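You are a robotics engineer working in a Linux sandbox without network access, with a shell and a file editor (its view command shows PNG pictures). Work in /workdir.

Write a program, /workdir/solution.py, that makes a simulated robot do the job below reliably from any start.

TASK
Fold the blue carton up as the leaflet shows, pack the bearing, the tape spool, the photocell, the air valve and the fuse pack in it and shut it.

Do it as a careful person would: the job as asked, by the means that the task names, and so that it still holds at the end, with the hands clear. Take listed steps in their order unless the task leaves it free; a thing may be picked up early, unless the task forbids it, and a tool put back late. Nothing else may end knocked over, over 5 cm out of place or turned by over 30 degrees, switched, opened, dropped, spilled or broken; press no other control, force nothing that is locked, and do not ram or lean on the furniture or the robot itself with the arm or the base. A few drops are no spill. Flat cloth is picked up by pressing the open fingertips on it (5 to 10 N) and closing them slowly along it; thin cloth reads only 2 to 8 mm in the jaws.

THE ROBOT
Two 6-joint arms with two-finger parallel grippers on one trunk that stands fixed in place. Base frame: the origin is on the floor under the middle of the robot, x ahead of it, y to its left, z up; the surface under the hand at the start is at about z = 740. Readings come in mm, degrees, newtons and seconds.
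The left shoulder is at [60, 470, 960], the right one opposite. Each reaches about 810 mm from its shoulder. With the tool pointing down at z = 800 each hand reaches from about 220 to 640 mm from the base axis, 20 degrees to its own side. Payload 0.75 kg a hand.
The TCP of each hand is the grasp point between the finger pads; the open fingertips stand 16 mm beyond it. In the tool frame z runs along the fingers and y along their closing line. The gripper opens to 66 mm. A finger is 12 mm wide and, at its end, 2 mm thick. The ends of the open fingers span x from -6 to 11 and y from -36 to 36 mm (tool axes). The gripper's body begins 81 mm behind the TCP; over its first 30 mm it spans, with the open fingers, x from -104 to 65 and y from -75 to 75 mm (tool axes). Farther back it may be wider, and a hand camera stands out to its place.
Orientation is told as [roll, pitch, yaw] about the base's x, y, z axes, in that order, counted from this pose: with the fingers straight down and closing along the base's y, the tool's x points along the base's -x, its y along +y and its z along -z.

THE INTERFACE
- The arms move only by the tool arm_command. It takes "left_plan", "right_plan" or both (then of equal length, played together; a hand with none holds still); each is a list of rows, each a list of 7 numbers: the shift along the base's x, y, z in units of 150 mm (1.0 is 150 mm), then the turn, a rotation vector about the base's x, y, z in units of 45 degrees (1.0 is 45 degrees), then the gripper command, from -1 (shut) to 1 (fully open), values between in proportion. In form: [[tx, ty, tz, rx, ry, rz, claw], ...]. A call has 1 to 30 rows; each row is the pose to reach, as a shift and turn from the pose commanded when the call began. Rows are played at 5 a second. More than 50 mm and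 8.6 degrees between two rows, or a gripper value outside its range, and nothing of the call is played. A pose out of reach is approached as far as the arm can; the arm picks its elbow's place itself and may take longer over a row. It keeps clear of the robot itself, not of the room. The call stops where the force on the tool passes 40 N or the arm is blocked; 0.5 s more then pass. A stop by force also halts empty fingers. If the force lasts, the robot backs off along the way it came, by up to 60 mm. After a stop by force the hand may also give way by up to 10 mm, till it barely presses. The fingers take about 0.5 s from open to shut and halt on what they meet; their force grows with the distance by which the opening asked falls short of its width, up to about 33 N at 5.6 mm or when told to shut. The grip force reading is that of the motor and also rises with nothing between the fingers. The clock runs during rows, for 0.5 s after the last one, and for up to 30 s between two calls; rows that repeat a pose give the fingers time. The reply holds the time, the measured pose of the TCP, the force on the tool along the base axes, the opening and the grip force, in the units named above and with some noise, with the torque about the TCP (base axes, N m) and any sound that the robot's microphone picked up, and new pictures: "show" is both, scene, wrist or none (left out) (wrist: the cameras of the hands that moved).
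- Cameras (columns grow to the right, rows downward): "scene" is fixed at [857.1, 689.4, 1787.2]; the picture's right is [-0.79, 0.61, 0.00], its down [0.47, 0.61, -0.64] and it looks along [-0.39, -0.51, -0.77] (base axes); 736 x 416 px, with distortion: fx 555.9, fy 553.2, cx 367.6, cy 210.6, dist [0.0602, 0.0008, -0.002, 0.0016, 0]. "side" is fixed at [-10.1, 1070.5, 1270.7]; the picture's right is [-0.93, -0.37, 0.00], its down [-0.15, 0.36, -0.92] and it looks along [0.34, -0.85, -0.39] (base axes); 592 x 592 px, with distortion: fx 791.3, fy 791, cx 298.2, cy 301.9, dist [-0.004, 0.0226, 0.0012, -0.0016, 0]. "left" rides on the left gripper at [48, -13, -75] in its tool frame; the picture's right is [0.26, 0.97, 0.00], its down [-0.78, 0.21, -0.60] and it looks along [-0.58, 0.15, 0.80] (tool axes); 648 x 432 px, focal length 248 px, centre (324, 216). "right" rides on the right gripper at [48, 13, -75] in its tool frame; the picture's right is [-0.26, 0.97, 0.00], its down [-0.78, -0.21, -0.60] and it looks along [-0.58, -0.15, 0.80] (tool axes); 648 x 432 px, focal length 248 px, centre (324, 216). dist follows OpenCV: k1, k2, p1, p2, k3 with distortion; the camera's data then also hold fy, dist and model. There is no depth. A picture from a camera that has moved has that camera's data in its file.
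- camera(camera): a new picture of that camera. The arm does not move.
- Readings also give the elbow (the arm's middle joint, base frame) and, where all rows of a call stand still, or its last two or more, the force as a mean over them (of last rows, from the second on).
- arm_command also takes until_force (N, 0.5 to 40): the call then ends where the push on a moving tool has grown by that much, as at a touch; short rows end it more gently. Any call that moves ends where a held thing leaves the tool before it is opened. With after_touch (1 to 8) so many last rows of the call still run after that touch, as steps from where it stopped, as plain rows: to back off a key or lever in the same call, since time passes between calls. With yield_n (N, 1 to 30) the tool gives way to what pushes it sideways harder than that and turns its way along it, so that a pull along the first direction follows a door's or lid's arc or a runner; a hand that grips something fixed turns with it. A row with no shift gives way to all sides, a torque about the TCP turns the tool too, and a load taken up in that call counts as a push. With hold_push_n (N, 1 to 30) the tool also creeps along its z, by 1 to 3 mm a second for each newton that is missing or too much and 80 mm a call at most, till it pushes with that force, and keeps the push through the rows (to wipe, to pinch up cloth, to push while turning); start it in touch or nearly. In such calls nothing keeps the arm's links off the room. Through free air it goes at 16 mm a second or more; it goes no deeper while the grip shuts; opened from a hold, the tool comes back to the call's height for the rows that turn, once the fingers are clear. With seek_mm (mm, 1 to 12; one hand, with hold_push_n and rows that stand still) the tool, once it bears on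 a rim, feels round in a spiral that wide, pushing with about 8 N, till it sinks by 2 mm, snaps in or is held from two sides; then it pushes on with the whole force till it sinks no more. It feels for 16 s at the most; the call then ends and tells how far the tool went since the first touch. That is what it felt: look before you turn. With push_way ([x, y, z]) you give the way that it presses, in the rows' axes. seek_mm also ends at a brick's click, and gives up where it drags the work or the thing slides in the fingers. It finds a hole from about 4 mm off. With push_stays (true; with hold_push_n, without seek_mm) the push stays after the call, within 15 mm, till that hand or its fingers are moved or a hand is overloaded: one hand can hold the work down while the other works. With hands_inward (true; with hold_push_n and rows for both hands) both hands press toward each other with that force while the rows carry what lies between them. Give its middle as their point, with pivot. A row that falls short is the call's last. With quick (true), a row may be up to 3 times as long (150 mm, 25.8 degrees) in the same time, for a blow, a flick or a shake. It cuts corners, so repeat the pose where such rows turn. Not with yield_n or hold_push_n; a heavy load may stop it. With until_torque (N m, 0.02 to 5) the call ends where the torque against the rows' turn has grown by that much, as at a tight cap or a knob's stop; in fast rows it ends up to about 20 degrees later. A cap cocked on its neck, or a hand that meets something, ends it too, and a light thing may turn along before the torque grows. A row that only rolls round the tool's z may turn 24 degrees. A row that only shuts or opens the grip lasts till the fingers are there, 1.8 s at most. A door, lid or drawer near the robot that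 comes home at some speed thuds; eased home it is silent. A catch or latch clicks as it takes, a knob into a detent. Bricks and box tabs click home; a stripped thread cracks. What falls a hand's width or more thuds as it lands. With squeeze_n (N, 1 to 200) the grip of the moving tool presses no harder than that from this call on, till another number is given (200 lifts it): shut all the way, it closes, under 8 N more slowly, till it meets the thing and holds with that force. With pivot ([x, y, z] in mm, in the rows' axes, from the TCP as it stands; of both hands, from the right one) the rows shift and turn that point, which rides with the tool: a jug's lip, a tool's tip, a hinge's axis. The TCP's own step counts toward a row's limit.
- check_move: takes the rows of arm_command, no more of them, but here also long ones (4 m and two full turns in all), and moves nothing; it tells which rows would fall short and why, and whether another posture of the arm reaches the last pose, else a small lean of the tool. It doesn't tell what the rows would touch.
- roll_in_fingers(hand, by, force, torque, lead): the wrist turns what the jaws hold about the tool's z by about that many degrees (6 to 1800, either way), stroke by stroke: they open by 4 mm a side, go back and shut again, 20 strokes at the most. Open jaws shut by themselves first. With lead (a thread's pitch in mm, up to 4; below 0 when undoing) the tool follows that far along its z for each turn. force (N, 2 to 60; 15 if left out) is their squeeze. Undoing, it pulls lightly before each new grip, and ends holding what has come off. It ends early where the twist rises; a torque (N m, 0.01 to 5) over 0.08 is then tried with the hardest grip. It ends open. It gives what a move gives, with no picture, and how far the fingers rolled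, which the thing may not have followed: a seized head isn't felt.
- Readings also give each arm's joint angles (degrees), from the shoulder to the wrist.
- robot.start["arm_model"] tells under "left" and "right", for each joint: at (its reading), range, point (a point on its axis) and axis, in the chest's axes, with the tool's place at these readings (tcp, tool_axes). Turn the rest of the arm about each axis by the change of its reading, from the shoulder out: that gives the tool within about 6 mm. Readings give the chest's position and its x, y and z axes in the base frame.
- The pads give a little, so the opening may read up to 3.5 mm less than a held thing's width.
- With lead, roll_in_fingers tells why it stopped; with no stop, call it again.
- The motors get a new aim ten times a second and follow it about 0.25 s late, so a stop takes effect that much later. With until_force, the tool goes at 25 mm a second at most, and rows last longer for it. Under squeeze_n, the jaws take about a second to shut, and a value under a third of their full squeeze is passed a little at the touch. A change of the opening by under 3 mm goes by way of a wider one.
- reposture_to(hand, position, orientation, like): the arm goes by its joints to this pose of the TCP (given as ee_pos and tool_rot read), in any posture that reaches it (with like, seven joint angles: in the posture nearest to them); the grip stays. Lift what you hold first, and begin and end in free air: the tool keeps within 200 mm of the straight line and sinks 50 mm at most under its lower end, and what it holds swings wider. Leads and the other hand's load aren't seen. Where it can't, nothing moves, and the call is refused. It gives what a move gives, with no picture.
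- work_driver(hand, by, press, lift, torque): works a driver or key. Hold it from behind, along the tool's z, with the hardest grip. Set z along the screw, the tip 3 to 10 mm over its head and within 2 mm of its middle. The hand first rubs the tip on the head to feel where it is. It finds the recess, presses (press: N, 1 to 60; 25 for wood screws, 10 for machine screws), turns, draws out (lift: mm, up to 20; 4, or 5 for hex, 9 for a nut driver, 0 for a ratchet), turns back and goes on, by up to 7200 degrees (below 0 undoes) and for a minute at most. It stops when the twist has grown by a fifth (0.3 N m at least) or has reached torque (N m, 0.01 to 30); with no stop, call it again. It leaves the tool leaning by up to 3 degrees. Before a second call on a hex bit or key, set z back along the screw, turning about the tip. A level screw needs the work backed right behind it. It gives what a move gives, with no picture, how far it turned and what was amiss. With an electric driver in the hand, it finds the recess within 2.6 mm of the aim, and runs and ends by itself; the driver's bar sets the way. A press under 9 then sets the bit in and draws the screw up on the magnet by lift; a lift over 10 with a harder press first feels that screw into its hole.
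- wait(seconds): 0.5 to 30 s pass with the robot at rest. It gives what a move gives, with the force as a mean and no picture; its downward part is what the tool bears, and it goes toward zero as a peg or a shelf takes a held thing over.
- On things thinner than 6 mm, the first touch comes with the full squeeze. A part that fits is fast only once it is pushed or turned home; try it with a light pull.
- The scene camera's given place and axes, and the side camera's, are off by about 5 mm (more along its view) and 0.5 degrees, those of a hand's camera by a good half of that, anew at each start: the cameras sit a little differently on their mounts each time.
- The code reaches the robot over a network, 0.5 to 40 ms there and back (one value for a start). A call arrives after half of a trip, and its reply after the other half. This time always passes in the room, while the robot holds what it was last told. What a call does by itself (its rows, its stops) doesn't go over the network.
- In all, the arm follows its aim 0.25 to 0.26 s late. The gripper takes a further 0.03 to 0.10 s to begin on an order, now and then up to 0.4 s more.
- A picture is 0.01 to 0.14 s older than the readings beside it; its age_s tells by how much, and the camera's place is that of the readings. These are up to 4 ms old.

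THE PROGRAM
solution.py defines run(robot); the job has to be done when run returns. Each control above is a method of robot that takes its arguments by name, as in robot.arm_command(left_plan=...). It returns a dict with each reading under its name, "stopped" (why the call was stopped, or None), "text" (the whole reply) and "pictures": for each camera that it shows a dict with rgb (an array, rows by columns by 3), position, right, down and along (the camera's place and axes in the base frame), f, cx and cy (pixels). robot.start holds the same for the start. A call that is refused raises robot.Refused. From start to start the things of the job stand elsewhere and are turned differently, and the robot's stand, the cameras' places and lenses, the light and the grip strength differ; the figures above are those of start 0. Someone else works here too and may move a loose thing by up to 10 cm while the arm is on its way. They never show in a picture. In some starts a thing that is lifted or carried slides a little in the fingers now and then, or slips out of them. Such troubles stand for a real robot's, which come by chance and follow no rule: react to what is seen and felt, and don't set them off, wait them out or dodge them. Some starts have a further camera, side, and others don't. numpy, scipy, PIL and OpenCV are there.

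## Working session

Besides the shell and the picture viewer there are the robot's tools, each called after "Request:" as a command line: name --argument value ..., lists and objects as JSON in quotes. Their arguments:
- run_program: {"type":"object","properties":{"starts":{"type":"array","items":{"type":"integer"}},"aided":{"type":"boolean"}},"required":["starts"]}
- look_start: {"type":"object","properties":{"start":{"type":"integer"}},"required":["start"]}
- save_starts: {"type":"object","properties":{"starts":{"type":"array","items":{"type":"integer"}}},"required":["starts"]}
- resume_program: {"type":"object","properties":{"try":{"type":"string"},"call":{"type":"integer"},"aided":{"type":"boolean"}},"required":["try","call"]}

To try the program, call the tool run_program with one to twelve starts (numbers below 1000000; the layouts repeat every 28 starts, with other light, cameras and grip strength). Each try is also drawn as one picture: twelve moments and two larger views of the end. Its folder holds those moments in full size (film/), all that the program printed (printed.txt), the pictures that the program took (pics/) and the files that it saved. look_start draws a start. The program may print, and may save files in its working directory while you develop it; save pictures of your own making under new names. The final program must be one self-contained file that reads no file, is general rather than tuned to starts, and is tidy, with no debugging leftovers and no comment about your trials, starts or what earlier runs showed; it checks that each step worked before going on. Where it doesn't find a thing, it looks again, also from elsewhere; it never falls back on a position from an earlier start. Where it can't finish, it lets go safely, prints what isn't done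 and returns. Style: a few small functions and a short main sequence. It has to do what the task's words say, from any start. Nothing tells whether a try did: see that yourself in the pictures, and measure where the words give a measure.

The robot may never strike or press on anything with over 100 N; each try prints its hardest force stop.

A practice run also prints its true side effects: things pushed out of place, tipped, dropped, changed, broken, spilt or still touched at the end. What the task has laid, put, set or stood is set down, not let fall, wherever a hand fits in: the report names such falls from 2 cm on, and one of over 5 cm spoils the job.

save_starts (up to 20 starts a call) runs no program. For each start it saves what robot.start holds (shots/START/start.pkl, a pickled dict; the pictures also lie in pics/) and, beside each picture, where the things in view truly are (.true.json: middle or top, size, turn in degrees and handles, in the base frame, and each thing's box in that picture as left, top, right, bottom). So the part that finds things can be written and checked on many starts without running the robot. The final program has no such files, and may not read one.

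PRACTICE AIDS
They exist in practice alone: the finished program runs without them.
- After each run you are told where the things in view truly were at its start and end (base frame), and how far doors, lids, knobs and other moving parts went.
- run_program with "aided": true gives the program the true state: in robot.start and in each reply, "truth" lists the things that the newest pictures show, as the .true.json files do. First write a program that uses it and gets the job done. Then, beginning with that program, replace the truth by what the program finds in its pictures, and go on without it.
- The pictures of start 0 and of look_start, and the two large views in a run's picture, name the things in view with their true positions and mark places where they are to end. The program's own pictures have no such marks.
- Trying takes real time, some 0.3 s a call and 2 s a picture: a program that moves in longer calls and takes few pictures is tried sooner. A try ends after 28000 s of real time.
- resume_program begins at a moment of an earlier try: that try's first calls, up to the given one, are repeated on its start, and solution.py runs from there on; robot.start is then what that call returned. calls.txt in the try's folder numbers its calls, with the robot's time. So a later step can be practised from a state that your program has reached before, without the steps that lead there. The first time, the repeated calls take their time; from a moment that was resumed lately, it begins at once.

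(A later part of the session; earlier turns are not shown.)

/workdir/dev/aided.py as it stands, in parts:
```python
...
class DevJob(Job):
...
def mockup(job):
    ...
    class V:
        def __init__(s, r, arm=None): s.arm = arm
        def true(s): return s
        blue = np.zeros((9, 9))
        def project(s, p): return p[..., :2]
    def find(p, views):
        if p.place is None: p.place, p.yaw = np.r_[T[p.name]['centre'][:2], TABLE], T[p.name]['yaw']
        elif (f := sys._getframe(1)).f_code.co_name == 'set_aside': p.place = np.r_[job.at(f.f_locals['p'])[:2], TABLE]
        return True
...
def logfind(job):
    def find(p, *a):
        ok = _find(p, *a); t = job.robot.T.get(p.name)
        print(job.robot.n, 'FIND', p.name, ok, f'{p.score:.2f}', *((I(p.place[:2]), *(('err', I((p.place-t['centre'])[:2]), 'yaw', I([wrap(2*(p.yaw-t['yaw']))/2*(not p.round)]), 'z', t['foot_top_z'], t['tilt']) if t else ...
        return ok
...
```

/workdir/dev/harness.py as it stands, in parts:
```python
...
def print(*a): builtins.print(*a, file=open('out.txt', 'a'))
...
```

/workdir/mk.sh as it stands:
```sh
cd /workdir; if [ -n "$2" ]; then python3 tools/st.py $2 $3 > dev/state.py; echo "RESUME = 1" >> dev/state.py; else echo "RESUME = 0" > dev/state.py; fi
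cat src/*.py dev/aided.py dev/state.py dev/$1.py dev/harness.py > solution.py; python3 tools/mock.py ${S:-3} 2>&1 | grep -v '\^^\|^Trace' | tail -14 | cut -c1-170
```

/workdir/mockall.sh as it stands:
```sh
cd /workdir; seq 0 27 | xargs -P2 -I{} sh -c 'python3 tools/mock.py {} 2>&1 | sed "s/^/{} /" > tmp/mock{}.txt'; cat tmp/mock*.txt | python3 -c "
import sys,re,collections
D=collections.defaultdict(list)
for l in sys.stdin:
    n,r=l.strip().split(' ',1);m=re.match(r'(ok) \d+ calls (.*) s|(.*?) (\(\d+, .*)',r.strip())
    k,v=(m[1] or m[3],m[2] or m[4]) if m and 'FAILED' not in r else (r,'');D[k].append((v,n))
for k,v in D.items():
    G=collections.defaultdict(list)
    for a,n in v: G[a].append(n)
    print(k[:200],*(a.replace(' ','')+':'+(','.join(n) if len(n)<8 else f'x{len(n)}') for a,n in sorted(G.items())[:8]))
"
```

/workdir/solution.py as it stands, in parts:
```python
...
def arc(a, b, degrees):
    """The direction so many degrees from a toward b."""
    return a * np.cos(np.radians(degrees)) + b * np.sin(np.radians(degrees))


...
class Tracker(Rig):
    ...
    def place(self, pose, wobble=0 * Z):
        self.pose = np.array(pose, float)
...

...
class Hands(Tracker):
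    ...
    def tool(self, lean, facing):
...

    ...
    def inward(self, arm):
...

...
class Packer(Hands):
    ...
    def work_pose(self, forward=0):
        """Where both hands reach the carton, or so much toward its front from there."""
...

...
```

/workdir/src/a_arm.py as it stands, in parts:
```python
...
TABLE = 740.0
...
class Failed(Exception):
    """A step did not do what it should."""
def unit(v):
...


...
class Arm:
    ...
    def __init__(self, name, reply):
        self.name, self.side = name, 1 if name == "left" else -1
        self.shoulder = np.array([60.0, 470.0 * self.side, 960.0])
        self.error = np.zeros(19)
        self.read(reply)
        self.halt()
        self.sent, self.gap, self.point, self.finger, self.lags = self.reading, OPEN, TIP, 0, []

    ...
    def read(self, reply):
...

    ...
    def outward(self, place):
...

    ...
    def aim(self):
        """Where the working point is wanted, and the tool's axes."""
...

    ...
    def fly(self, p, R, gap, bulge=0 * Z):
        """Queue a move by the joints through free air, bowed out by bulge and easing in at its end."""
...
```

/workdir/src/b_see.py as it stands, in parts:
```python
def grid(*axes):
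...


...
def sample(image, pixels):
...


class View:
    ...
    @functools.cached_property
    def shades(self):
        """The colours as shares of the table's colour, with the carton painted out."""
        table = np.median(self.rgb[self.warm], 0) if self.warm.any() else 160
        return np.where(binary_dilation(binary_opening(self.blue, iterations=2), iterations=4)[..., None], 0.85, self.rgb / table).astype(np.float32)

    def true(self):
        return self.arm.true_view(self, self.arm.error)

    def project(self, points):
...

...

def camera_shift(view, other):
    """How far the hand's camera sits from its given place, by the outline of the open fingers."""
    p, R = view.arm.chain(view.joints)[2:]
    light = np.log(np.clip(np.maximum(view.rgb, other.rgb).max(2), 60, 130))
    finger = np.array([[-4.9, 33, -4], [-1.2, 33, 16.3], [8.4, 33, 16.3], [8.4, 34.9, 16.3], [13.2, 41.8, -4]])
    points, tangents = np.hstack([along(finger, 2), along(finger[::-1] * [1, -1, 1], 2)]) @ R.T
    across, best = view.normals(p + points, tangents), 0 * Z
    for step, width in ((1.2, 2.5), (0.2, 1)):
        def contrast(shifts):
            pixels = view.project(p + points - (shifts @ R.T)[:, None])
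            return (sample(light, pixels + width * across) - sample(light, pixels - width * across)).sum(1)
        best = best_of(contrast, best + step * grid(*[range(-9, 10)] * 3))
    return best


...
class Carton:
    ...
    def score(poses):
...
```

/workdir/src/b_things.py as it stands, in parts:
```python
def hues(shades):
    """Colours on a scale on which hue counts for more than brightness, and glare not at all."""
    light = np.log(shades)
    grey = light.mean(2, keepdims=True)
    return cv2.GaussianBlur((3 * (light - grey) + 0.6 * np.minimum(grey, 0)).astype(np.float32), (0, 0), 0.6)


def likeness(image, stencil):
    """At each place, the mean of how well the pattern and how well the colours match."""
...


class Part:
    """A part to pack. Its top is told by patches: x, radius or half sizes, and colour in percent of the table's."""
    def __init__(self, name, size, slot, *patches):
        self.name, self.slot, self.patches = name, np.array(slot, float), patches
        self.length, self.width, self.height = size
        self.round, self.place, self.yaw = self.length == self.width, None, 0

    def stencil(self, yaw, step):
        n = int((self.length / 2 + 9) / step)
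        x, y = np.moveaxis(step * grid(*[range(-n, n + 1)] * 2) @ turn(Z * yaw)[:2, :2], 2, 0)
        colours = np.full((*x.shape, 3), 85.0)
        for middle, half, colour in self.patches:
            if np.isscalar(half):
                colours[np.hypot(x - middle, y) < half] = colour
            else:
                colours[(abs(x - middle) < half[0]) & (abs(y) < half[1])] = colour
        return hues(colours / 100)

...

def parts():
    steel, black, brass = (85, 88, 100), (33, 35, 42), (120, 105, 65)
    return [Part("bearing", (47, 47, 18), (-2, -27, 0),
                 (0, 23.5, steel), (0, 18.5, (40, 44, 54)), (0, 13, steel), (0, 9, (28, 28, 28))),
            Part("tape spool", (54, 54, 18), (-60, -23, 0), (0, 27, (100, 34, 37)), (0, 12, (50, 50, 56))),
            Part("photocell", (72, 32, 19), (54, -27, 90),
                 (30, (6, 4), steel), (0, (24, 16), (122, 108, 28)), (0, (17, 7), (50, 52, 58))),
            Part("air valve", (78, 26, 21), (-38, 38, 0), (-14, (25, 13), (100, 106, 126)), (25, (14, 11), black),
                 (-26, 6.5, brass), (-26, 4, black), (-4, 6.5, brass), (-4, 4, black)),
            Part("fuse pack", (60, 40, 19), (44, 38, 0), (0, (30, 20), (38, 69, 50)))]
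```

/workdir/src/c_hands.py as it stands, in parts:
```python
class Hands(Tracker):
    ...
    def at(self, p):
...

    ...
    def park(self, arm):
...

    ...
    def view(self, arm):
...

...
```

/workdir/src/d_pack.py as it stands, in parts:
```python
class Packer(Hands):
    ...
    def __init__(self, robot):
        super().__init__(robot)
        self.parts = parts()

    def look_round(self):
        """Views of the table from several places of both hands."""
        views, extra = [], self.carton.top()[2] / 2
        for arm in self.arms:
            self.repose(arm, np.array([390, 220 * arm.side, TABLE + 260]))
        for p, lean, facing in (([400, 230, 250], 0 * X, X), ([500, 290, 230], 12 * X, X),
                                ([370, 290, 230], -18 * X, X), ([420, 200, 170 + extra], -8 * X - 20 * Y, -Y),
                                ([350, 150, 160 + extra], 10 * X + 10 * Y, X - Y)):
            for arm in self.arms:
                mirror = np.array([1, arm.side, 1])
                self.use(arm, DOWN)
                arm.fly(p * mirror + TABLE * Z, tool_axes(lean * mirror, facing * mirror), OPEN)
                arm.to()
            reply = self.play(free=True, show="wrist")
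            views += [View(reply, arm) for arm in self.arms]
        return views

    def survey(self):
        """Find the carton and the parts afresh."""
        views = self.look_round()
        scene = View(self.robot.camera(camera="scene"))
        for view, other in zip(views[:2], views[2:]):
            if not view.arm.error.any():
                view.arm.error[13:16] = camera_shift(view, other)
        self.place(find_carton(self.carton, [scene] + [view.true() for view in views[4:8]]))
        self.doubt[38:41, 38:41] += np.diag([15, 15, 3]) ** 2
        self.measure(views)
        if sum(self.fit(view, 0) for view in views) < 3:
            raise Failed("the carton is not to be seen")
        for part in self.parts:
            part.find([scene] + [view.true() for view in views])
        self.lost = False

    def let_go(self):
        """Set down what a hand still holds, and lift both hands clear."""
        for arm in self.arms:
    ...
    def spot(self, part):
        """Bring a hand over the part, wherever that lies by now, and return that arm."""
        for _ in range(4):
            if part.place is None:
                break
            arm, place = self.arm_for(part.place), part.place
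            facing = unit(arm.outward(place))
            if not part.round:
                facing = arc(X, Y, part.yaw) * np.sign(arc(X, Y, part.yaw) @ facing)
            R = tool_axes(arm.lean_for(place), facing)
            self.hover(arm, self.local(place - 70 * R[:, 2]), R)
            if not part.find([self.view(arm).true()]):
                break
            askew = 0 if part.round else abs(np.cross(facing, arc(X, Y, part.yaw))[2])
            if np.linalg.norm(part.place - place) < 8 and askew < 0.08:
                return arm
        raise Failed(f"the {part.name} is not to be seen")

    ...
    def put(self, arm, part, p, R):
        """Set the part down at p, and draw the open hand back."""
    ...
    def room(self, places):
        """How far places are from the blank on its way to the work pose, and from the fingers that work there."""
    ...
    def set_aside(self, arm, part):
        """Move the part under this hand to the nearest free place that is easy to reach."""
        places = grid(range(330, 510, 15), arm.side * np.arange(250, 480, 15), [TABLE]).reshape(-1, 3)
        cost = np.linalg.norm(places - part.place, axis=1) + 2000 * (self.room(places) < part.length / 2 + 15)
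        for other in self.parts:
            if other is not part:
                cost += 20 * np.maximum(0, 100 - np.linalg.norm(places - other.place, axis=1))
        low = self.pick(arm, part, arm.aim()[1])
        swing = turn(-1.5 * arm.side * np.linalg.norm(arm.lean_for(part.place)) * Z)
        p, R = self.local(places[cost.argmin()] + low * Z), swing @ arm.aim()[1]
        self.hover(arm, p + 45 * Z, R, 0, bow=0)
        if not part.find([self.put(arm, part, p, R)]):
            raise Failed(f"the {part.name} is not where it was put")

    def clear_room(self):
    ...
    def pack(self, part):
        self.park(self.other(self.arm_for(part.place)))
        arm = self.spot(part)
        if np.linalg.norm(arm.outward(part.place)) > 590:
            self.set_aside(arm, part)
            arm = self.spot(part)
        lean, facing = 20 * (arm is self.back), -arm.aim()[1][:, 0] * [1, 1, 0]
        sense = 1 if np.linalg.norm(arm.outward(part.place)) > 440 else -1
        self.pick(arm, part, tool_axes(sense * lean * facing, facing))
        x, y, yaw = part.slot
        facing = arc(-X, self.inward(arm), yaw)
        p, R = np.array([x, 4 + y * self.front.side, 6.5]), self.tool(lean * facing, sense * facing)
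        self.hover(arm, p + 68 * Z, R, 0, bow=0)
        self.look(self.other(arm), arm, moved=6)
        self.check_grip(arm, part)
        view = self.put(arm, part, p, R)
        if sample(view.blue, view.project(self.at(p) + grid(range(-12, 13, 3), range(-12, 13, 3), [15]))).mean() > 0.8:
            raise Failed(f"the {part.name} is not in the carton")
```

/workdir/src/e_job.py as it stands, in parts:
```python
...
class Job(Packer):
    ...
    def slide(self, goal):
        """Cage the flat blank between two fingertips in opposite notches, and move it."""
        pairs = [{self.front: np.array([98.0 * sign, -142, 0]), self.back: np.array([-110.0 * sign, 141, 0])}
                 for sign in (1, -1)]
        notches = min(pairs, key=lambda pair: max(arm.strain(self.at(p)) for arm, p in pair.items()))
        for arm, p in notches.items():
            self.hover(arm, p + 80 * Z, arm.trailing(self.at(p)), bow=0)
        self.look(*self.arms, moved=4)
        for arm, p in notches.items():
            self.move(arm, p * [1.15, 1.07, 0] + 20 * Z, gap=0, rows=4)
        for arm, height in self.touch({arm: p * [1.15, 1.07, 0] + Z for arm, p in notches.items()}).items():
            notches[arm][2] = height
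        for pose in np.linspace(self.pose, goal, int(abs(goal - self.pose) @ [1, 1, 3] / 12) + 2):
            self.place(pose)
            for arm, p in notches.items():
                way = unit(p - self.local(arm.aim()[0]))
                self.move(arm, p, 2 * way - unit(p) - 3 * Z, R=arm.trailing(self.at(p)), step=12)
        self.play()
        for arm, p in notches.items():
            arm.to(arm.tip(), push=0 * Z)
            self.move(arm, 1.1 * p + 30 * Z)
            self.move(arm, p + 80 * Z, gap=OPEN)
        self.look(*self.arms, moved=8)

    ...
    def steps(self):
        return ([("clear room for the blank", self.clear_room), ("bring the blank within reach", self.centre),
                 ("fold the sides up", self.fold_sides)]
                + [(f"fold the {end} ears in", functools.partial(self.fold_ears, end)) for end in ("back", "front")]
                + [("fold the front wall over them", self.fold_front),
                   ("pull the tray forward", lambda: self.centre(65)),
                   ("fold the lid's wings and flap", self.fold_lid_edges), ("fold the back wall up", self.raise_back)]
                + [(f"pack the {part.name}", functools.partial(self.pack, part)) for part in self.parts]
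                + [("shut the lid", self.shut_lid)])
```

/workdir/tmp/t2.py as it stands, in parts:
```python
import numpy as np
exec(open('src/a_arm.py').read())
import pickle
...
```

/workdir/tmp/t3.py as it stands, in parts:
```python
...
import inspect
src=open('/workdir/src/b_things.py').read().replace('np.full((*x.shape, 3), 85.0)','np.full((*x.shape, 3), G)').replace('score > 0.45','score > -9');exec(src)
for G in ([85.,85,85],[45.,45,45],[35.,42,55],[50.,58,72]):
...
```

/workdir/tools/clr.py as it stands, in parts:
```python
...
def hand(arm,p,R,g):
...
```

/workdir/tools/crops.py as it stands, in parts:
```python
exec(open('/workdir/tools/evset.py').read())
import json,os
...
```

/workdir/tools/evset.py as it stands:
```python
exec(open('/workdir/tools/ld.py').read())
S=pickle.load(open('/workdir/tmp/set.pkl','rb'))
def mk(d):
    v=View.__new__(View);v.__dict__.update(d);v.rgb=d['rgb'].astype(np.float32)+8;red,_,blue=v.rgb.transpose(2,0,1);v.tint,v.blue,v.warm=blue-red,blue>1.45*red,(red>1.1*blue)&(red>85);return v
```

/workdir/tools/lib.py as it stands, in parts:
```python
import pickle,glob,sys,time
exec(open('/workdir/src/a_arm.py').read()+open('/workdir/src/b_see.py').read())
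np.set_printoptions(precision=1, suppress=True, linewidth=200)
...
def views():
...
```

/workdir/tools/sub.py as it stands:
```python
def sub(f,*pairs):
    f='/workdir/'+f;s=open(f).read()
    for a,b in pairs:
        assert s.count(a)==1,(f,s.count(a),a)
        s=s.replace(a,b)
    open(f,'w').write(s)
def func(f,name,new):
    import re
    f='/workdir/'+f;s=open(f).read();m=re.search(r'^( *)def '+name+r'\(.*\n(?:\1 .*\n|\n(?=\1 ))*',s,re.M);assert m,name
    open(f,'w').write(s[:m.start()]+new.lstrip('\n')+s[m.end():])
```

View /workdir/tmp/m.png

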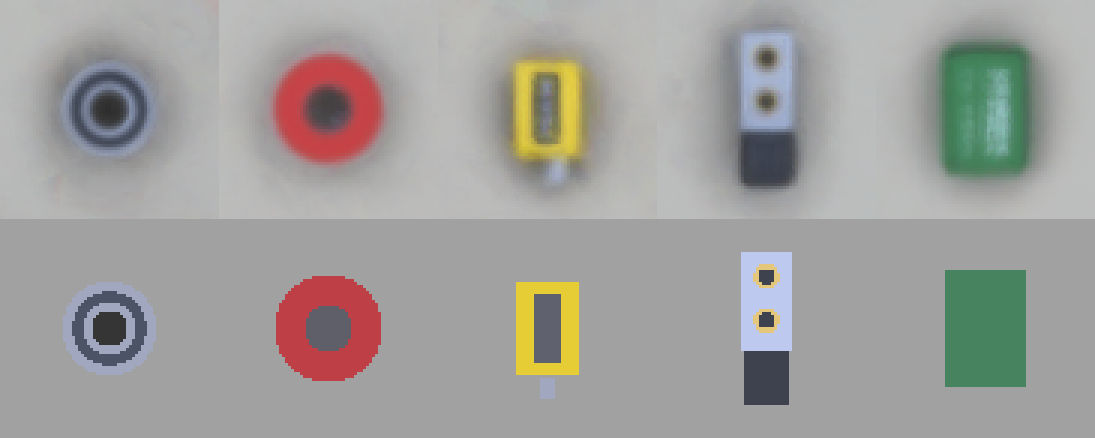

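```bash
cd /workdir && python3 - <<'E'
exec(open('tools/sub.py').read())
func('src/b_things.py','parts','''
def parts():
    steel, black, port = (72, 76, 88), (33, 35, 42), (54, 49, 40)
    return [Part("tape spool", (54, 54, 18), (-60, -23, 0), (0, 27, (100, 36, 38)), (0, 12, (48, 40, 42))),
            Part("photocell", (72, 32, 19), (54, -27, 90),
                 (30, (6, 4), steel), (0, (24, 16), (118, 105, 32)), (0, (17, 7), (60, 61, 50))),
            Part("fuse pack", (60, 40, 19), (44, 38, 0), (0, (31, 20), (38, 70, 51))),
            Part("air valve", (78, 26, 21), (-38, 38, 0),
                 (-14, (25, 13), (92, 97, 113)), (25, (14, 13), black), (-26, 6, port), (-4, 6, port)),
            Part("bearing", (47, 47, 18), (-2, -27, 0),
                 (0, 23.5, steel), (0, 18.5, (38, 42, 51)), (0, 13, steel), (0, 9, (28, 28, 28)))]
''')
func('src/b_things.py','match','''
    def scores(self, view, middle, half, step, yaws):
        """A grid of places about the middle, and how like the part the view is at each place and yaw."""
        n = int((self.length / 2 + 9) / step)
        places = grid(*(m + step * np.arange(-h // step - n, h // step + n) for m, h in zip(middle, half)), [TABLE])[:, :, 0]
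        pixels = view.project(places + self.height * Z).astype(np.float32)
        top = hues(cv2.remap(view.shades, pixels, None, cv2.INTER_LINEAR, borderValue=(0.85, 0.85, 0.85)))
        scores = np.dstack([likeness(top, self.stencil(yaw, step, n)) for yaw in (yaws[:1] if self.round else yaws)])
        return places[n:-n, n:-n], scores * (0.6 + 0.4 * unit(view.position - places[n:-n, n:-n])[..., 2:])
''')
func('src/b_things.py','find','''
    def find(self, views, others=(), middle=(480, 0), half=(300, 620)):
        """Note the place and yaw, away from the others' places, at which the best few views agree on the part."""
        places, scores = zip(*(self.scores(view, middle, half, 3, range(0, 360, 20)) for view in views))
        near = np.array([maximum_filter(score.max(2), 7) + score.max(2) / 100 for score in scores])
        support = np.sort(near, 0)[-3:].mean(0)
        for other in others:
            support[np.linalg.norm(places[0] - other, axis=2) < 38] = 0
        i, j = np.unravel_index(support.argmax(), support.shape)
        best = near[:, i, j].argmax()
        yaw = 20 * maximum_filter(scores[best], (7, 7, 1))[i, j].argmax()
        places, scores = self.scores(views[best], places[0][i, j], (15, 15), 1, range(yaw - 16, yaw + 17, 2))
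        self.dbg = support, near[:, i, j]  # dev
        i, j, k = np.unravel_index(scores.argmax(), scores.shape)
        self.score = scores.max()  # dev
        self.place, self.yaw = places[i, j] if scores.max() > 0.45 else None, yaw - 16 + 2 * k
        return self.place is not None
''')
sub('src/b_things.py',("""    def stencil(self, yaw, step):
        n = int((self.length / 2 + 9) / step)
""","""    def stencil(self, yaw, step, n):
"""))
func('src/b_see.py','shades','''
    def shades(self):
        """The colours as shares of the table's colour, with the carton and the hand's own fingers painted out."""
        table = np.median(self.rgb[self.warm], 0) if self.warm.any() else 160
        hidden = binary_opening(self.blue, iterations=2) | (self.arm.fingers if self.arm else False)
        return np.where(binary_dilation(hidden, iterations=4)[..., None], 0.85, self.rgb / table).astype(np.float32)
''')
sub('src/d_pack.py',("""        for view, other in zip(views[:2], views[2:]):
            if not view.arm.error.any():
                view.arm.error[13:16] = camera_shift(view, other)
""","""        for i, arm in enumerate(self.arms):
            if arm.fingers is None:
                brightest = np.max([view.rgb for view in views[i::2]], (0, 3))
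                arm.fingers, arm.error[13:16] = brightest < 0.55 * np.percentile(brightest, 80), camera_shift(views[i], brightest)
"""))
sub('src/b_see.py',("def camera_shift(view, other):","def camera_shift(view, brightest):"),("np.maximum(view.rgb, other.rgb).max(2)","brightest"))
sub('src/a_arm.py',("self.error = np.zeros(19)","self.error, self.fingers = np.zeros(19), None"))
E
cat >> tools/evset.py <<'E'
import types
def views_of(V):
    W=[mk(d) for d in V]
    for i in (1,2):
        b=np.max([v.rgb for v in W[i::2]],(0,3));a=types.SimpleNamespace(fingers=b<0.55*np.percentile(b,80))
        for v in W[i::2]: v.arm=a
    return W
E
cat > tools/evfind.py <<'E'
exec(open('/workdir/tools/evset.py').read())
import time;M=[]
for st,(V,T) in list(S.items())[int(sys.argv[1]) if sys.argv[1:] else 0:]:
    W=views_of(V);o=[];taken=[];t=time.time();M.append(W[1].arm.fingers[::4,::4])
    for p in parts():
        ok=p.find(W,taken);s=p.dbg[0].copy();i,j=np.unravel_index(s.argmax(),s.shape);b=s.max();s[max(0,i-16):i+16,max(0,j-16):j+16]=0
        if ok: taken.append(p.place)
        o.append(f"{p.name[0]} {p.score:.2f} {b:.2f}/{s.max():.2f} e{np.linalg.norm((p.place-T[p.name][0])[:2]) if ok else -1:.0f}")
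    print(st,*o,f'{time.time()-t:.0f}s',sep=' | ')
cv2.imwrite('/workdir/tmp/m.png',255*np.hstack(M).astype(np.uint8))
E
python3 tools/evfind.py
```

```text
0 | t 0.93 0.91/0.22 e4 | p 0.90 0.68/0.16 e5 | f 0.75 0.72/0.36 e2 | a 0.77 0.60/0.57 e2 | b 0.89 0.85/0.48 e3 | 16s
20 | t 0.94 0.92/0.22 e3 | p 0.87 0.86/0.25 e9 | f 0.64 0.61/0.22 e8 | a 0.77 0.53/0.44 e1 | b 0.78 0.71/0.41 e2 | 16s
23 | t 0.83 0.81/0.20 e3 | p 0.63 0.59/0.17 e3 | f 0.78 0.67/0.26 e8 | a 0.77 0.62/0.56 e5 | b 0.84 0.76/0.47 e1 | 16s
3 | t 0.94 0.91/0.23 e6 | p 0.86 0.64/0.17 e10 | f 0.76 0.63/0.30 e11 | a 0.78 0.74/0.59 e7 | b 0.90 0.88/0.51 e4 | 16s
8 | t 0.95 0.95/0.18 e3 | p 0.57 0.57/0.15 e16 | f 0.75 0.76/0.29 e1 | a 0.83 0.65/0.55 e1 | b 0.89 0.81/0.46 e2 | 16s
29 | t 0.87 0.84/0.19 e1 | p 0.90 0.84/0.15 e4 | f 0.77 0.76/0.34 e13 | a 0.71 0.70/0.59 e6 | b 0.88 0.76/0.48 e2 | 15s
30 | t 0.97 0.95/0.18 e1 | p 0.88 0.73/0.15 e5 | f 0.73 0.74/0.35 e6 | a 0.79 0.67/0.57 e1 | b 0.89 0.78/0.47 e1 | 15s
32 | t 0.72 0.67/0.26 e4 | p 0.89 0.66/0.18 e9 | f 0.79 0.78/0.28 e6 | a 0.77 0.68/0.43 e7 | b 0.75 0.73/0.45 e7 | 15s
33 | t 0.91 0.86/0.27 e6 | p 0.72 0.67/0.18 e8 | f 0.81 0.74/0.38 e13 | a 0.75 0.70/0.63 e5 | b 0.86 0.76/0.54 e4 | 15s
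```

View /workdir/tmp/m.png

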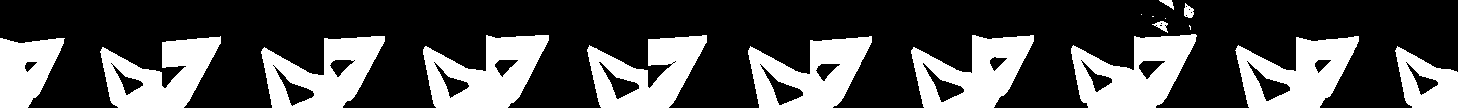

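```bash
cd /workdir && python3 - <<'E'
exec(open('tools/sub.py').read())
sub('src/b_things.py',("""            Part("air valve", (78, 26, 21), (-38, 38, 0),
                 (-14, (25, 13), (92, 97, 113)), (25, (14, 13), black), (-26, 6, port), (-4, 6, port)),
""",""),("""(0, 9, (28, 28, 28)))]""","""(0, 9, (28, 28, 28))),
            Part("air valve", (78, 26, 21), (-38, 38, 0),
                 (-14, (25, 13), (92, 97, 113)), (25, (14, 13), black), (-26, 6, port), (-4, 6, port))]"""),
("step * grid(*[range(-n, n + 1)] * 2)","grid(*[range(-n * step - step // 2, n * step + step // 2 + 1)] * 2)"),
("return hues(colours / 100)","return hues(cv2.resize(colours / 100, (2 * n + 1,) * 2, interpolation=cv2.INTER_AREA))"))
sub('src/d_pack.py',("""                brightest = np.max([view.rgb for view in views[i::2]], (0, 3))
""","""                brightest = np.max([np.where(view.blue, 160, view.rgb.max(2)) for view in views[i::2]], 0)
"""))
sub('tools/evset.py',("np.max([v.rgb for v in W[i::2]],(0,3))","np.max([np.where(v.blue,160,v.rgb.max(2)) for v in W[i::2]],0)"))
sub('tools/evfind.py',("print(st,*o,","print(st,*o[3:],np.array(np.unravel_index(s.argmax(),s.shape))*3+[180,-620],"))
E
python3 tools/evfind.py
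```

```text
0 | b 0.89 0.86/0.51 e3 | a 0.77 0.62/0.58 e2 | [ 375 -470] | 16s
20 | b 0.78 0.71/0.44 e2 | a 0.77 0.54/0.44 e1 | [ 282 -266] | 15s
23 | b 0.84 0.78/0.51 e1 | a 0.77 0.62/0.54 e5 | [432 385] | 15s
3 | b 0.90 0.89/0.55 e4 | a 0.78 0.73/0.58 e7 | [ 525 -362] | 15s
8 | b 0.89 0.81/0.49 e2 | a 0.83 0.65/0.55 e1 | [ 417 -329] | 16s
29 | b 0.88 0.78/0.55 e2 | a 0.71 0.72/0.59 e6 | [ 510 -494] | 15s
30 | b 0.89 0.79/0.53 e1 | a 0.79 0.68/0.58 e1 | [ 300 -218] | 15s
32 | b 0.75 0.74/0.57 e7 | a 0.77 0.68/0.41 e7 | [261 -17] | 15s
33 | b 0.86 0.77/0.62 e4 | a 0.75 0.72/0.64 e5 | [ 471 -194] | 16s
```

View /workdir/tmp/m.png

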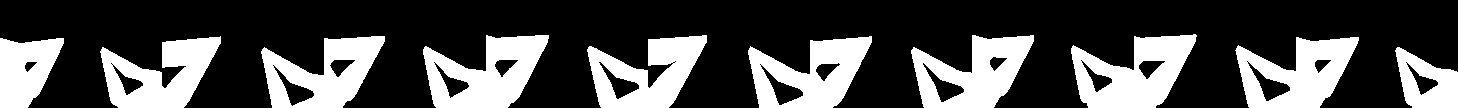

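```bash
cd /workdir && cat > tmp/c4.py <<'E'
exec(open('/workdir/tools/evset.py').read())
WW={st:(views_of(V),T) for st,(V,T) in S.items()}
for a,b,sg,body,bg in ((.6,0,6,(92,97,113),85),(.35,.7,6,(92,97,113),85),(.3,1,5,(100,105,120),85),(.2,1,8,(110,115,132),85),(.2,1.5,5,(105,110,125),85)):
    def hues(shades):
        light=np.log(shades);grey=light.mean(2)
        return cv2.GaussianBlur((3*(light-grey[...,None])+(a*np.minimum(grey,0)+b*(grey-cv2.GaussianBlur(grey,(0,0),sg/STEP)))[...,None]).astype(np.float32),(0,0),.6)
    print(a,b,sg,body)
    for STEP in (3,):
     for p in parts():
      M=[]
      for st,(W,T) in WW.items():
        c=np.array(T[p.name][0])
        for v in W[1:]:
            px=v.project(c+grid([-25,25],[-25,25],[0]).reshape(-1,3))
            if unit(v.position-c)[2]<.75 or (px<5).any() or (px>[640,425]).any() or sample(v.arm.fingers,px).max()>0: continue
            pl,s=p.scores(v,c,(130,130),STEP,range(0,360,20));s=s.max(2);d=np.linalg.norm((pl-c)[...,:2],axis=2)
            for k,(o,_) in T.items():
                if k!=p.name and 'carton' not in k: s[np.linalg.norm((pl-o)[...,:2],axis=2)<38]=0
            M.append((s[d<18].max(),s[d>30].max()))
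      M=np.array(M);print('  ',p.name[0],len(M),'true',np.percentile(M[:,0],[0,15,50]),'false',np.percentile(M[:,1],[50,100]),'margin',np.percentile(M[:,0]-M[:,1],[0,15,50]))
E
python3 tmp/c4.py
```

```text
0.6 0 6 (92, 97, 113)
   t 15 true [0.72 0.89 0.93] false [0.14 0.17] margin [0.54 0.76 0.79]
   p 14 true [0.42 0.68 0.84] false [0.14 0.25] margin [0.28 0.48 0.62]
   f 19 true [0.61 0.67 0.72] false [0.36 0.53] margin [0.18 0.26 0.33]
   b 14 true [0.64 0.74 0.86] false [0.3  0.49] margin [0.37 0.43 0.55]
   a 15 true [0.58 0.64 0.72] false [0.61 0.68] margin [0.03 0.07 0.12]
0.35 0.7 6 (92, 97, 113)
   t 15 true [0.69 0.89 0.92] false [0.12 0.15] margin [0.54 0.77 0.8 ]
   p 14 true [0.41 0.67 0.83] false [0.13 0.23] margin [0.28 0.49 0.63]
   f 19 true [0.55 0.61 0.67] false [0.31 0.47] margin [0.19 0.27 0.34]
   b 14 true [0.54 0.7  0.77] false [0.21 0.25] margin [0.36 0.49 0.59]
   a 15 true [0.44 0.56 0.65] false [0.46 0.54] margin [0.   0.11 0.2 ]
0.3 1 5 (100, 105, 120)
   t 15 true [0.68 0.89 0.92] false [0.11 0.15] margin [0.54 0.77 0.8 ]
   p 14 true [0.4  0.67 0.82] false [0.13 0.23] margin [0.28 0.49 0.63]
   f 19 true [0.54 0.6  0.65] false [0.3  0.46] margin [0.19 0.27 0.34]
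   b 14 true [0.52 0.63 0.74] false [0.18 0.21] margin [0.35 0.45 0.57]
   a 15 true [0.4  0.52 0.64] false [0.41 0.51] margin [-0.    0.12  0.23]
0.2 1 8 (110, 115, 132)
   t 15 true [0.64 0.88 0.91] false [0.11 0.14] margin [0.52 0.79 0.81]
   p 14 true [0.4  0.65 0.82] false [0.12 0.22] margin [0.29 0.48 0.63]
   f 19 true [0.49 0.55 0.61] false [0.26 0.42] margin [0.19 0.27 0.33]
   b 14 true [0.39 0.58 0.72] false [0.18 0.21] margin [0.19 0.4  0.55]
   a 15 true [0.37 0.49 0.58] false [0.43 0.51] margin [-0.05  0.09  0.19]
0.2 1.5 5 (105, 110, 125)
   t 15 true [0.66 0.88 0.91] false [0.1  0.14] margin [0.52 0.78 0.81]
   p 14 true [0.39 0.65 0.81] false [0.12 0.22] margin [0.28 0.49 0.63]
   f 19 true [0.5  0.54 0.61] false [0.26 0.42] margin [0.18 0.26 0.33]
   b 14 true [0.39 0.49 0.68] false [0.16 0.19] margin [0.27 0.34 0.52]
   a 15 true [0.3  0.45 0.57] false [0.35 0.45] margin [-0.04  0.11  0.25]
```

```bash
cd /workdir && sed -i 's/^for a,b,sg,body,bg in .*/for a,b,sg,body,bg in ((.6,0,6,-.7,85),(.4,0,6,-2,85),(.4,.4,6,-.8,85),(.5,.5,4,-.7,85)):/; s/a\*np.minimum(grey,0)/a*np.clip(grey,body,0)/; s/for p in parts():/for p in parts()[2:]:/' tmp/c4.py && python3 tmp/c4.py
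```

```text
0.6 0 6 -0.7
   f 19 true [0.63 0.69 0.74] false [0.37 0.53] margin [0.18 0.27 0.34]
   b 14 true [0.62 0.74 0.85] false [0.3  0.56] margin [0.34 0.39 0.54]
   a 15 true [0.6  0.62 0.68] false [0.52 0.6 ] margin [0.08 0.14 0.17]
0.4 0 6 -2
   f 19 true [0.63 0.69 0.74] false [0.36 0.53] margin [0.2  0.28 0.36]
   b 14 true [0.67 0.77 0.88] false [0.24 0.46] margin [0.46 0.5  0.64]
   a 15 true [0.59 0.66 0.73] false [0.55 0.62] margin [0.1  0.15 0.21]
0.4 0.4 6 -0.8
   f 19 true [0.6  0.66 0.71] false [0.34 0.5 ] margin [0.19 0.27 0.35]
   b 14 true [0.57 0.73 0.83] false [0.23 0.4 ] margin [0.37 0.49 0.6 ]
   a 15 true [0.54 0.61 0.66] false [0.46 0.54] margin [0.06 0.15 0.22]
0.5 0.5 4 -0.7
   f 19 true [0.61 0.67 0.71] false [0.34 0.51] margin [0.18 0.27 0.34]
   b 14 true [0.58 0.72 0.81] false [0.26 0.44] margin [0.35 0.44 0.56]
   a 15 true [0.54 0.6  0.66] false [0.47 0.54] margin [0.06 0.14 0.21]
```

```bash
cd /workdir && python3 - <<'E'
exec(open('tools/sub.py').read())
sub('src/b_things.py',("0.6 * np.minimum(grey, 0)","0.4 * np.minimum(grey, 0)"),
("self.round, self.place, self.yaw = self.length == self.width, None, 0","self.round, self.place, self.yaw, self.packed = self.length == self.width, None, 0, False"),
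("""        for other in others:
            support[np.linalg.norm(places[0] - other, axis=2) < 38] = 0
""","""        for other in others:
            if other is not self and other.place is not None:
                support[np.linalg.norm(places[0] - other.place, axis=2) < 30] = 0
"""),("away from the others' places","away from the other parts"),("others=(), middle=(480, 0), half=(300, 620)","others, middle, half=(140, 140)"))
sub('tools/evfind.py',("p.find(W,taken)","p.find(W,taken,(480,0),(300,620))"),("taken.append(p.place)","taken.append(p)"))
sub('src/d_pack.py',("self.parts = parts()","self.parts, self.surveys = parts(), 0"),
("""        views, extra = [], self.carton.top()[2] / 2
""","""        views, extra, shift = [], self.carton.top()[2] / 2, np.array([[0, 0, 0], [20, 50, 0], [-10, 20, 20]])[self.surveys % 3]
        self.surveys += 1
"""),("arm.fly(p * mirror","arm.fly((p + shift) * mirror"),("from several places of both hands.","from several places of both hands, and from other places the next time."),
("""        for part in self.parts:
            part.find([scene] + [view.true() for view in views])
""","""        views, known = [scene] + [view.true() for view in views], [part for part in self.parts if part.packed]
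        for part in self.parts:
            if not part.packed and part.find(views, known, (480, 0), (300, 620)):
                known.append(part)
"""),("part.find([self.view(arm).true()])","part.find([self.view(arm).true()], self.parts, place)"),
("part.find([self.put(arm, part, p, R)])","part.find([self.put(arm, part, p, R)], self.parts, self.at(p))"),
("""        self.park(self.other(self.arm_for(part.place)))
""","""        self.park(self.other(self.arm_for(part)))
"""),("arm, place = self.arm_for(part.place), part.place","arm, place = self.arm_for(part), part.place"),
("""            if part.place is None:
                break
""",""),("""        for part in self.parts:
            if part.place is None:
                raise Failed(f"the {part.name} is not to be seen")
        for part in self.parts:
            if self.room(part.place) < part.length / 2:
""","""        for part in sorted(self.parts, key=lambda part: -self.room(part.where())):
            if self.room(part.place) < part.length / 2:
"""),("places - other.place, axis=1))","places - other.where(), axis=1))"),
("""is not in the carton")
""","""is not in the carton")
        part.place, part.packed = self.at(p * [1, 1, 0]), True
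"""))
func('src/d_pack.py','arm_for','''
    def arm_for(self, part):
        return self.arms[int(part.where()[1] < 0)]
''')
sub('src/b_things.py',("    def stencil(","""    def where(self):
        if self.place is None:
            raise Failed(f"the {self.name} is not to be seen")
        return self.place

    def stencil("""))
sub('src/e_job.py',("""        pairs = [{self.front""","""        self.clear_room()
        pairs = [{self.front"""),("""("clear room for the blank", self.clear_room), ("bring""","""("clear room for the blank", self.clear_room), ("bring"""))
sub('dev/aided.py',("def find(p, views):","def find(p, *a):"),("        blue = np.zeros((9, 9))","        blue = np.zeros((9, 9)); rgb = np.ones((9, 9, 3))"))
E
S=20 sh mk.sh all; S=4 sh mk.sh all
```

```text
FAILED [('pack', 870), ('hover', 680), ('fly', 220), ('solve', 164), ('inverse', 104)]out of reach
ok 171 calls 477 s
  fold_sides.fold.sweep.touch right limit (17, [32, 64, 49, 45, 57, -76])
  fold_sides.fold.sweep right limit (18, [32, 64, 49, 45, 57, -76])
  fold_lid_edges.fold.sweep.touch right limit (16, [41, 23, 136, 111, 21, -159])
  fold_lid_edges.fold.sweep right limit (16, [40, 23, 136, 110, 21, -158])
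  pack.set_aside.pick left limit (14, [16, 65, 42, 0, 43, 0])
  pack.put right limit (13, [58, 65, 39, -18, 65, -114])
```

```bash
cd /workdir && sed -n '680p;870p' solution.py; grep "STEP\|FIND" tmp/mock20/out.txt | tail -2; cat > tmp/c1.py <<'E'
exec(open('/workdir/tools/clr.py').read())
for yaw0 in (180,0):
  j.place([398,0,yaw0]);j.place(j.work_pose(65))
  for part in j.parts:
    o=[]
    for arm in (j.front,j.back):
      for sense in (1,-1):
        x,y,yaw=part.slot;lean=20*(arm is j.back);facing=arc(-X,j.inward(arm),yaw);p,R=np.array([x,4+y*j.front.side,6.5]),j.tool(lean*facing,sense*facing)
        try: o.append(hand(arm,p,R,30)[0].round().astype(int)[[1,2,4,5]].tolist())
        except Failed as e: o.append(str(e)[:6])
    print(yaw0,part.name[:5],*o)
E
python3 tmp/c1.py
```

```text
        arm.fly(self.at(p + Z * max(0, height - p[2])), R, gap, bow * (top[2] < 120) * (50 * arm.side * Y + 40 * Z))
        self.hover(arm, p + 68 * Z, R, 0, bow=0)
103 STEP 8 fold the back wall up 276.4
110 STEP 9 pack the tape spool 304.1
180 tape  [54, 61, 65, 43] [53, 63, 64, -136] out of out of
180 photo [40, 89, 51, -37] [39, 91, 50, 142] [62, 46, 55, -35] [61, 50, 52, 144]
180 fuse  [50, 70, 61, 56] [49, 71, 60, -124] [56, 60, 58, 76] [55, 61, 57, -103]
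180 beari [46, 78, 57, 47] [45, 80, 56, -132] out of out of
180 air v [62, 45, 73, 49] [60, 49, 71, -130] [67, 36, 67, 64] [66, 39, 65, -115]
0 tape  [63, 43, 74, 46] [61, 47, 72, -133] out of out of
0 photo [47, 75, 58, -33] [46, 77, 57, 146] [51, 69, 44, -42] [50, 71, 43, 137]
0 fuse  [40, 90, 50, 50] [39, 92, 50, -129] out of out of
0 beari [53, 62, 65, 51] [52, 64, 64, -128] [64, 43, 65, 69] [63, 45, 64, -110]
0 air v [49, 71, 60, 44] [48, 74, 59, -136] out of out of
```

```bash
cd /workdir && python3 - <<'E'
exec(open('tools/sub.py').read())
sub('src/d_pack.py',("""        lean, facing = 20 * (arm is self.back), -arm.aim()[1][:, 0] * [1, 1, 0]
""","""        x, y, yaw = part.slot
        p, facing = np.array([x, 4 + y * self.front.side, 6.5]), unit(-arm.aim()[1][:, 0] * [1, 1, 0])
        lean = np.interp(np.linalg.norm(arm.outward(self.at(p))), [560, 600, 655], [0, 16, 30])
"""),("""        x, y, yaw = part.slot
        facing = arc(-X, self.inward(arm), yaw)
        p, R = np.array([x, 4 + y * self.front.side, 6.5]), self.tool""","""        facing = arc(-X, self.inward(arm), yaw)
        R = self.tool"""))
E
S=20 sh mk.sh all; sh mockall.sh
```

```text
FAILED [('pack', 874), ('put', 820), ('move', 657), ('to', 213), ('solve', 169)]beyond a joint's range
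ok 430:25 432:17 439:8 441:12 442:6 443:0,10,7 446:3 447:2
fold_sides.fold.sweep.touch right limit (17,[32,64,49,45,57,-76]):x26
fold_lid_edges.fold.sweep.touch right limit (16,[41,23,136,111,21,-159]):x26
fold_lid_edges.fold.sweep right limit (16,[40,23,136,110,21,-158]):x26
pack.put right limit (14,[59,65,40,-22,63,67]):16,23,24 (15,[59,65,40,-22,63,67]):25 (17,[59,64,43,-22,62,-111]):x22
pack.set_aside.pick left limit (11,[23,66,43,-2,35,1]):23 (14,[16,65,42,0,43,0]):4 (14,[33,65,40,0,50,0]):1 (17,[25,64,42,0,50,30]):13 (19,[16,63,42,0,59,0]):7
fold_sides.fold.sweep right limit (18,[32,63,49,45,57,-76]):27 (18,[32,64,49,45,57,-76]):x8
pack.pick left limit (15,[21,64,39,0,75,45]):25 (19,[25,63,41,0,74,0]):12
centre.slide.touch right limit (10,[26,66,36,0,66,-1]):23 (17,[47,64,41,0,61,-2]):9 (18,[28,63,41,0,66,-1]):2 (18,[32,63,42,0,62,-2]):22 (18,[39,64,41,0,65,-1]):15
FAILED [('pack', 874), ('put', 820), ('move', 657), ('to', 213), ('solve', 169)]beyond a joint's range :20,26
pack.set_aside.pick right limit (20,[22,63,42,0,56,-50]):24
centre.slide right limit (20,[48,63,42,0,60,-1]):9
```

```bash
cd /workdir && sed -i 's/(-60, -23, 0)/(-59, -23, 14)/' src/b_things.py; S=20 sh mk.sh all; S=26 sh mk.sh all
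```

```text
ok 157 calls 441 s
  fold_sides.fold.sweep.touch left limit (17, [32, 64, 49, 45, 57, -76])
  fold_lid_edges.fold.sweep.touch left limit (16, [41, 23, 136, 111, 21, -159])
  fold_lid_edges.fold.sweep left limit (16, [40, 23, 136, 110, 21, -158])
  pack.put left limit (19, [59, 63, 46, -26, 51, -121])
ok 176 calls 500 s
  centre.slide.touch right limit (7, [14, 67, 34, 0, 69, 0])
  centre.slide left limit (14, [64, 65, 41, 0, 51, 0])
  fold_sides.fold.sweep.touch left limit (17, [32, 64, 49, 45, 57, -76])
  fold_sides.fold.sweep left limit (18, [32, 63, 49, 45, 57, -76])
  fold_lid_edges.fold.sweep.touch left limit (16, [41, 23, 136, 111, 21, -159])
  fold_lid_edges.fold.sweep left limit (16, [40, 23, 136, 110, 21, -158])
  pack.set_aside.pick left limit (12, [36, 65, 40, 0, 46, 0])
  pack.set_aside.put left limit (20, [36, 63, 41, 0, 48, 0])
  pack.put left limit (19, [59, 63, 46, -26, 51, -121])
```

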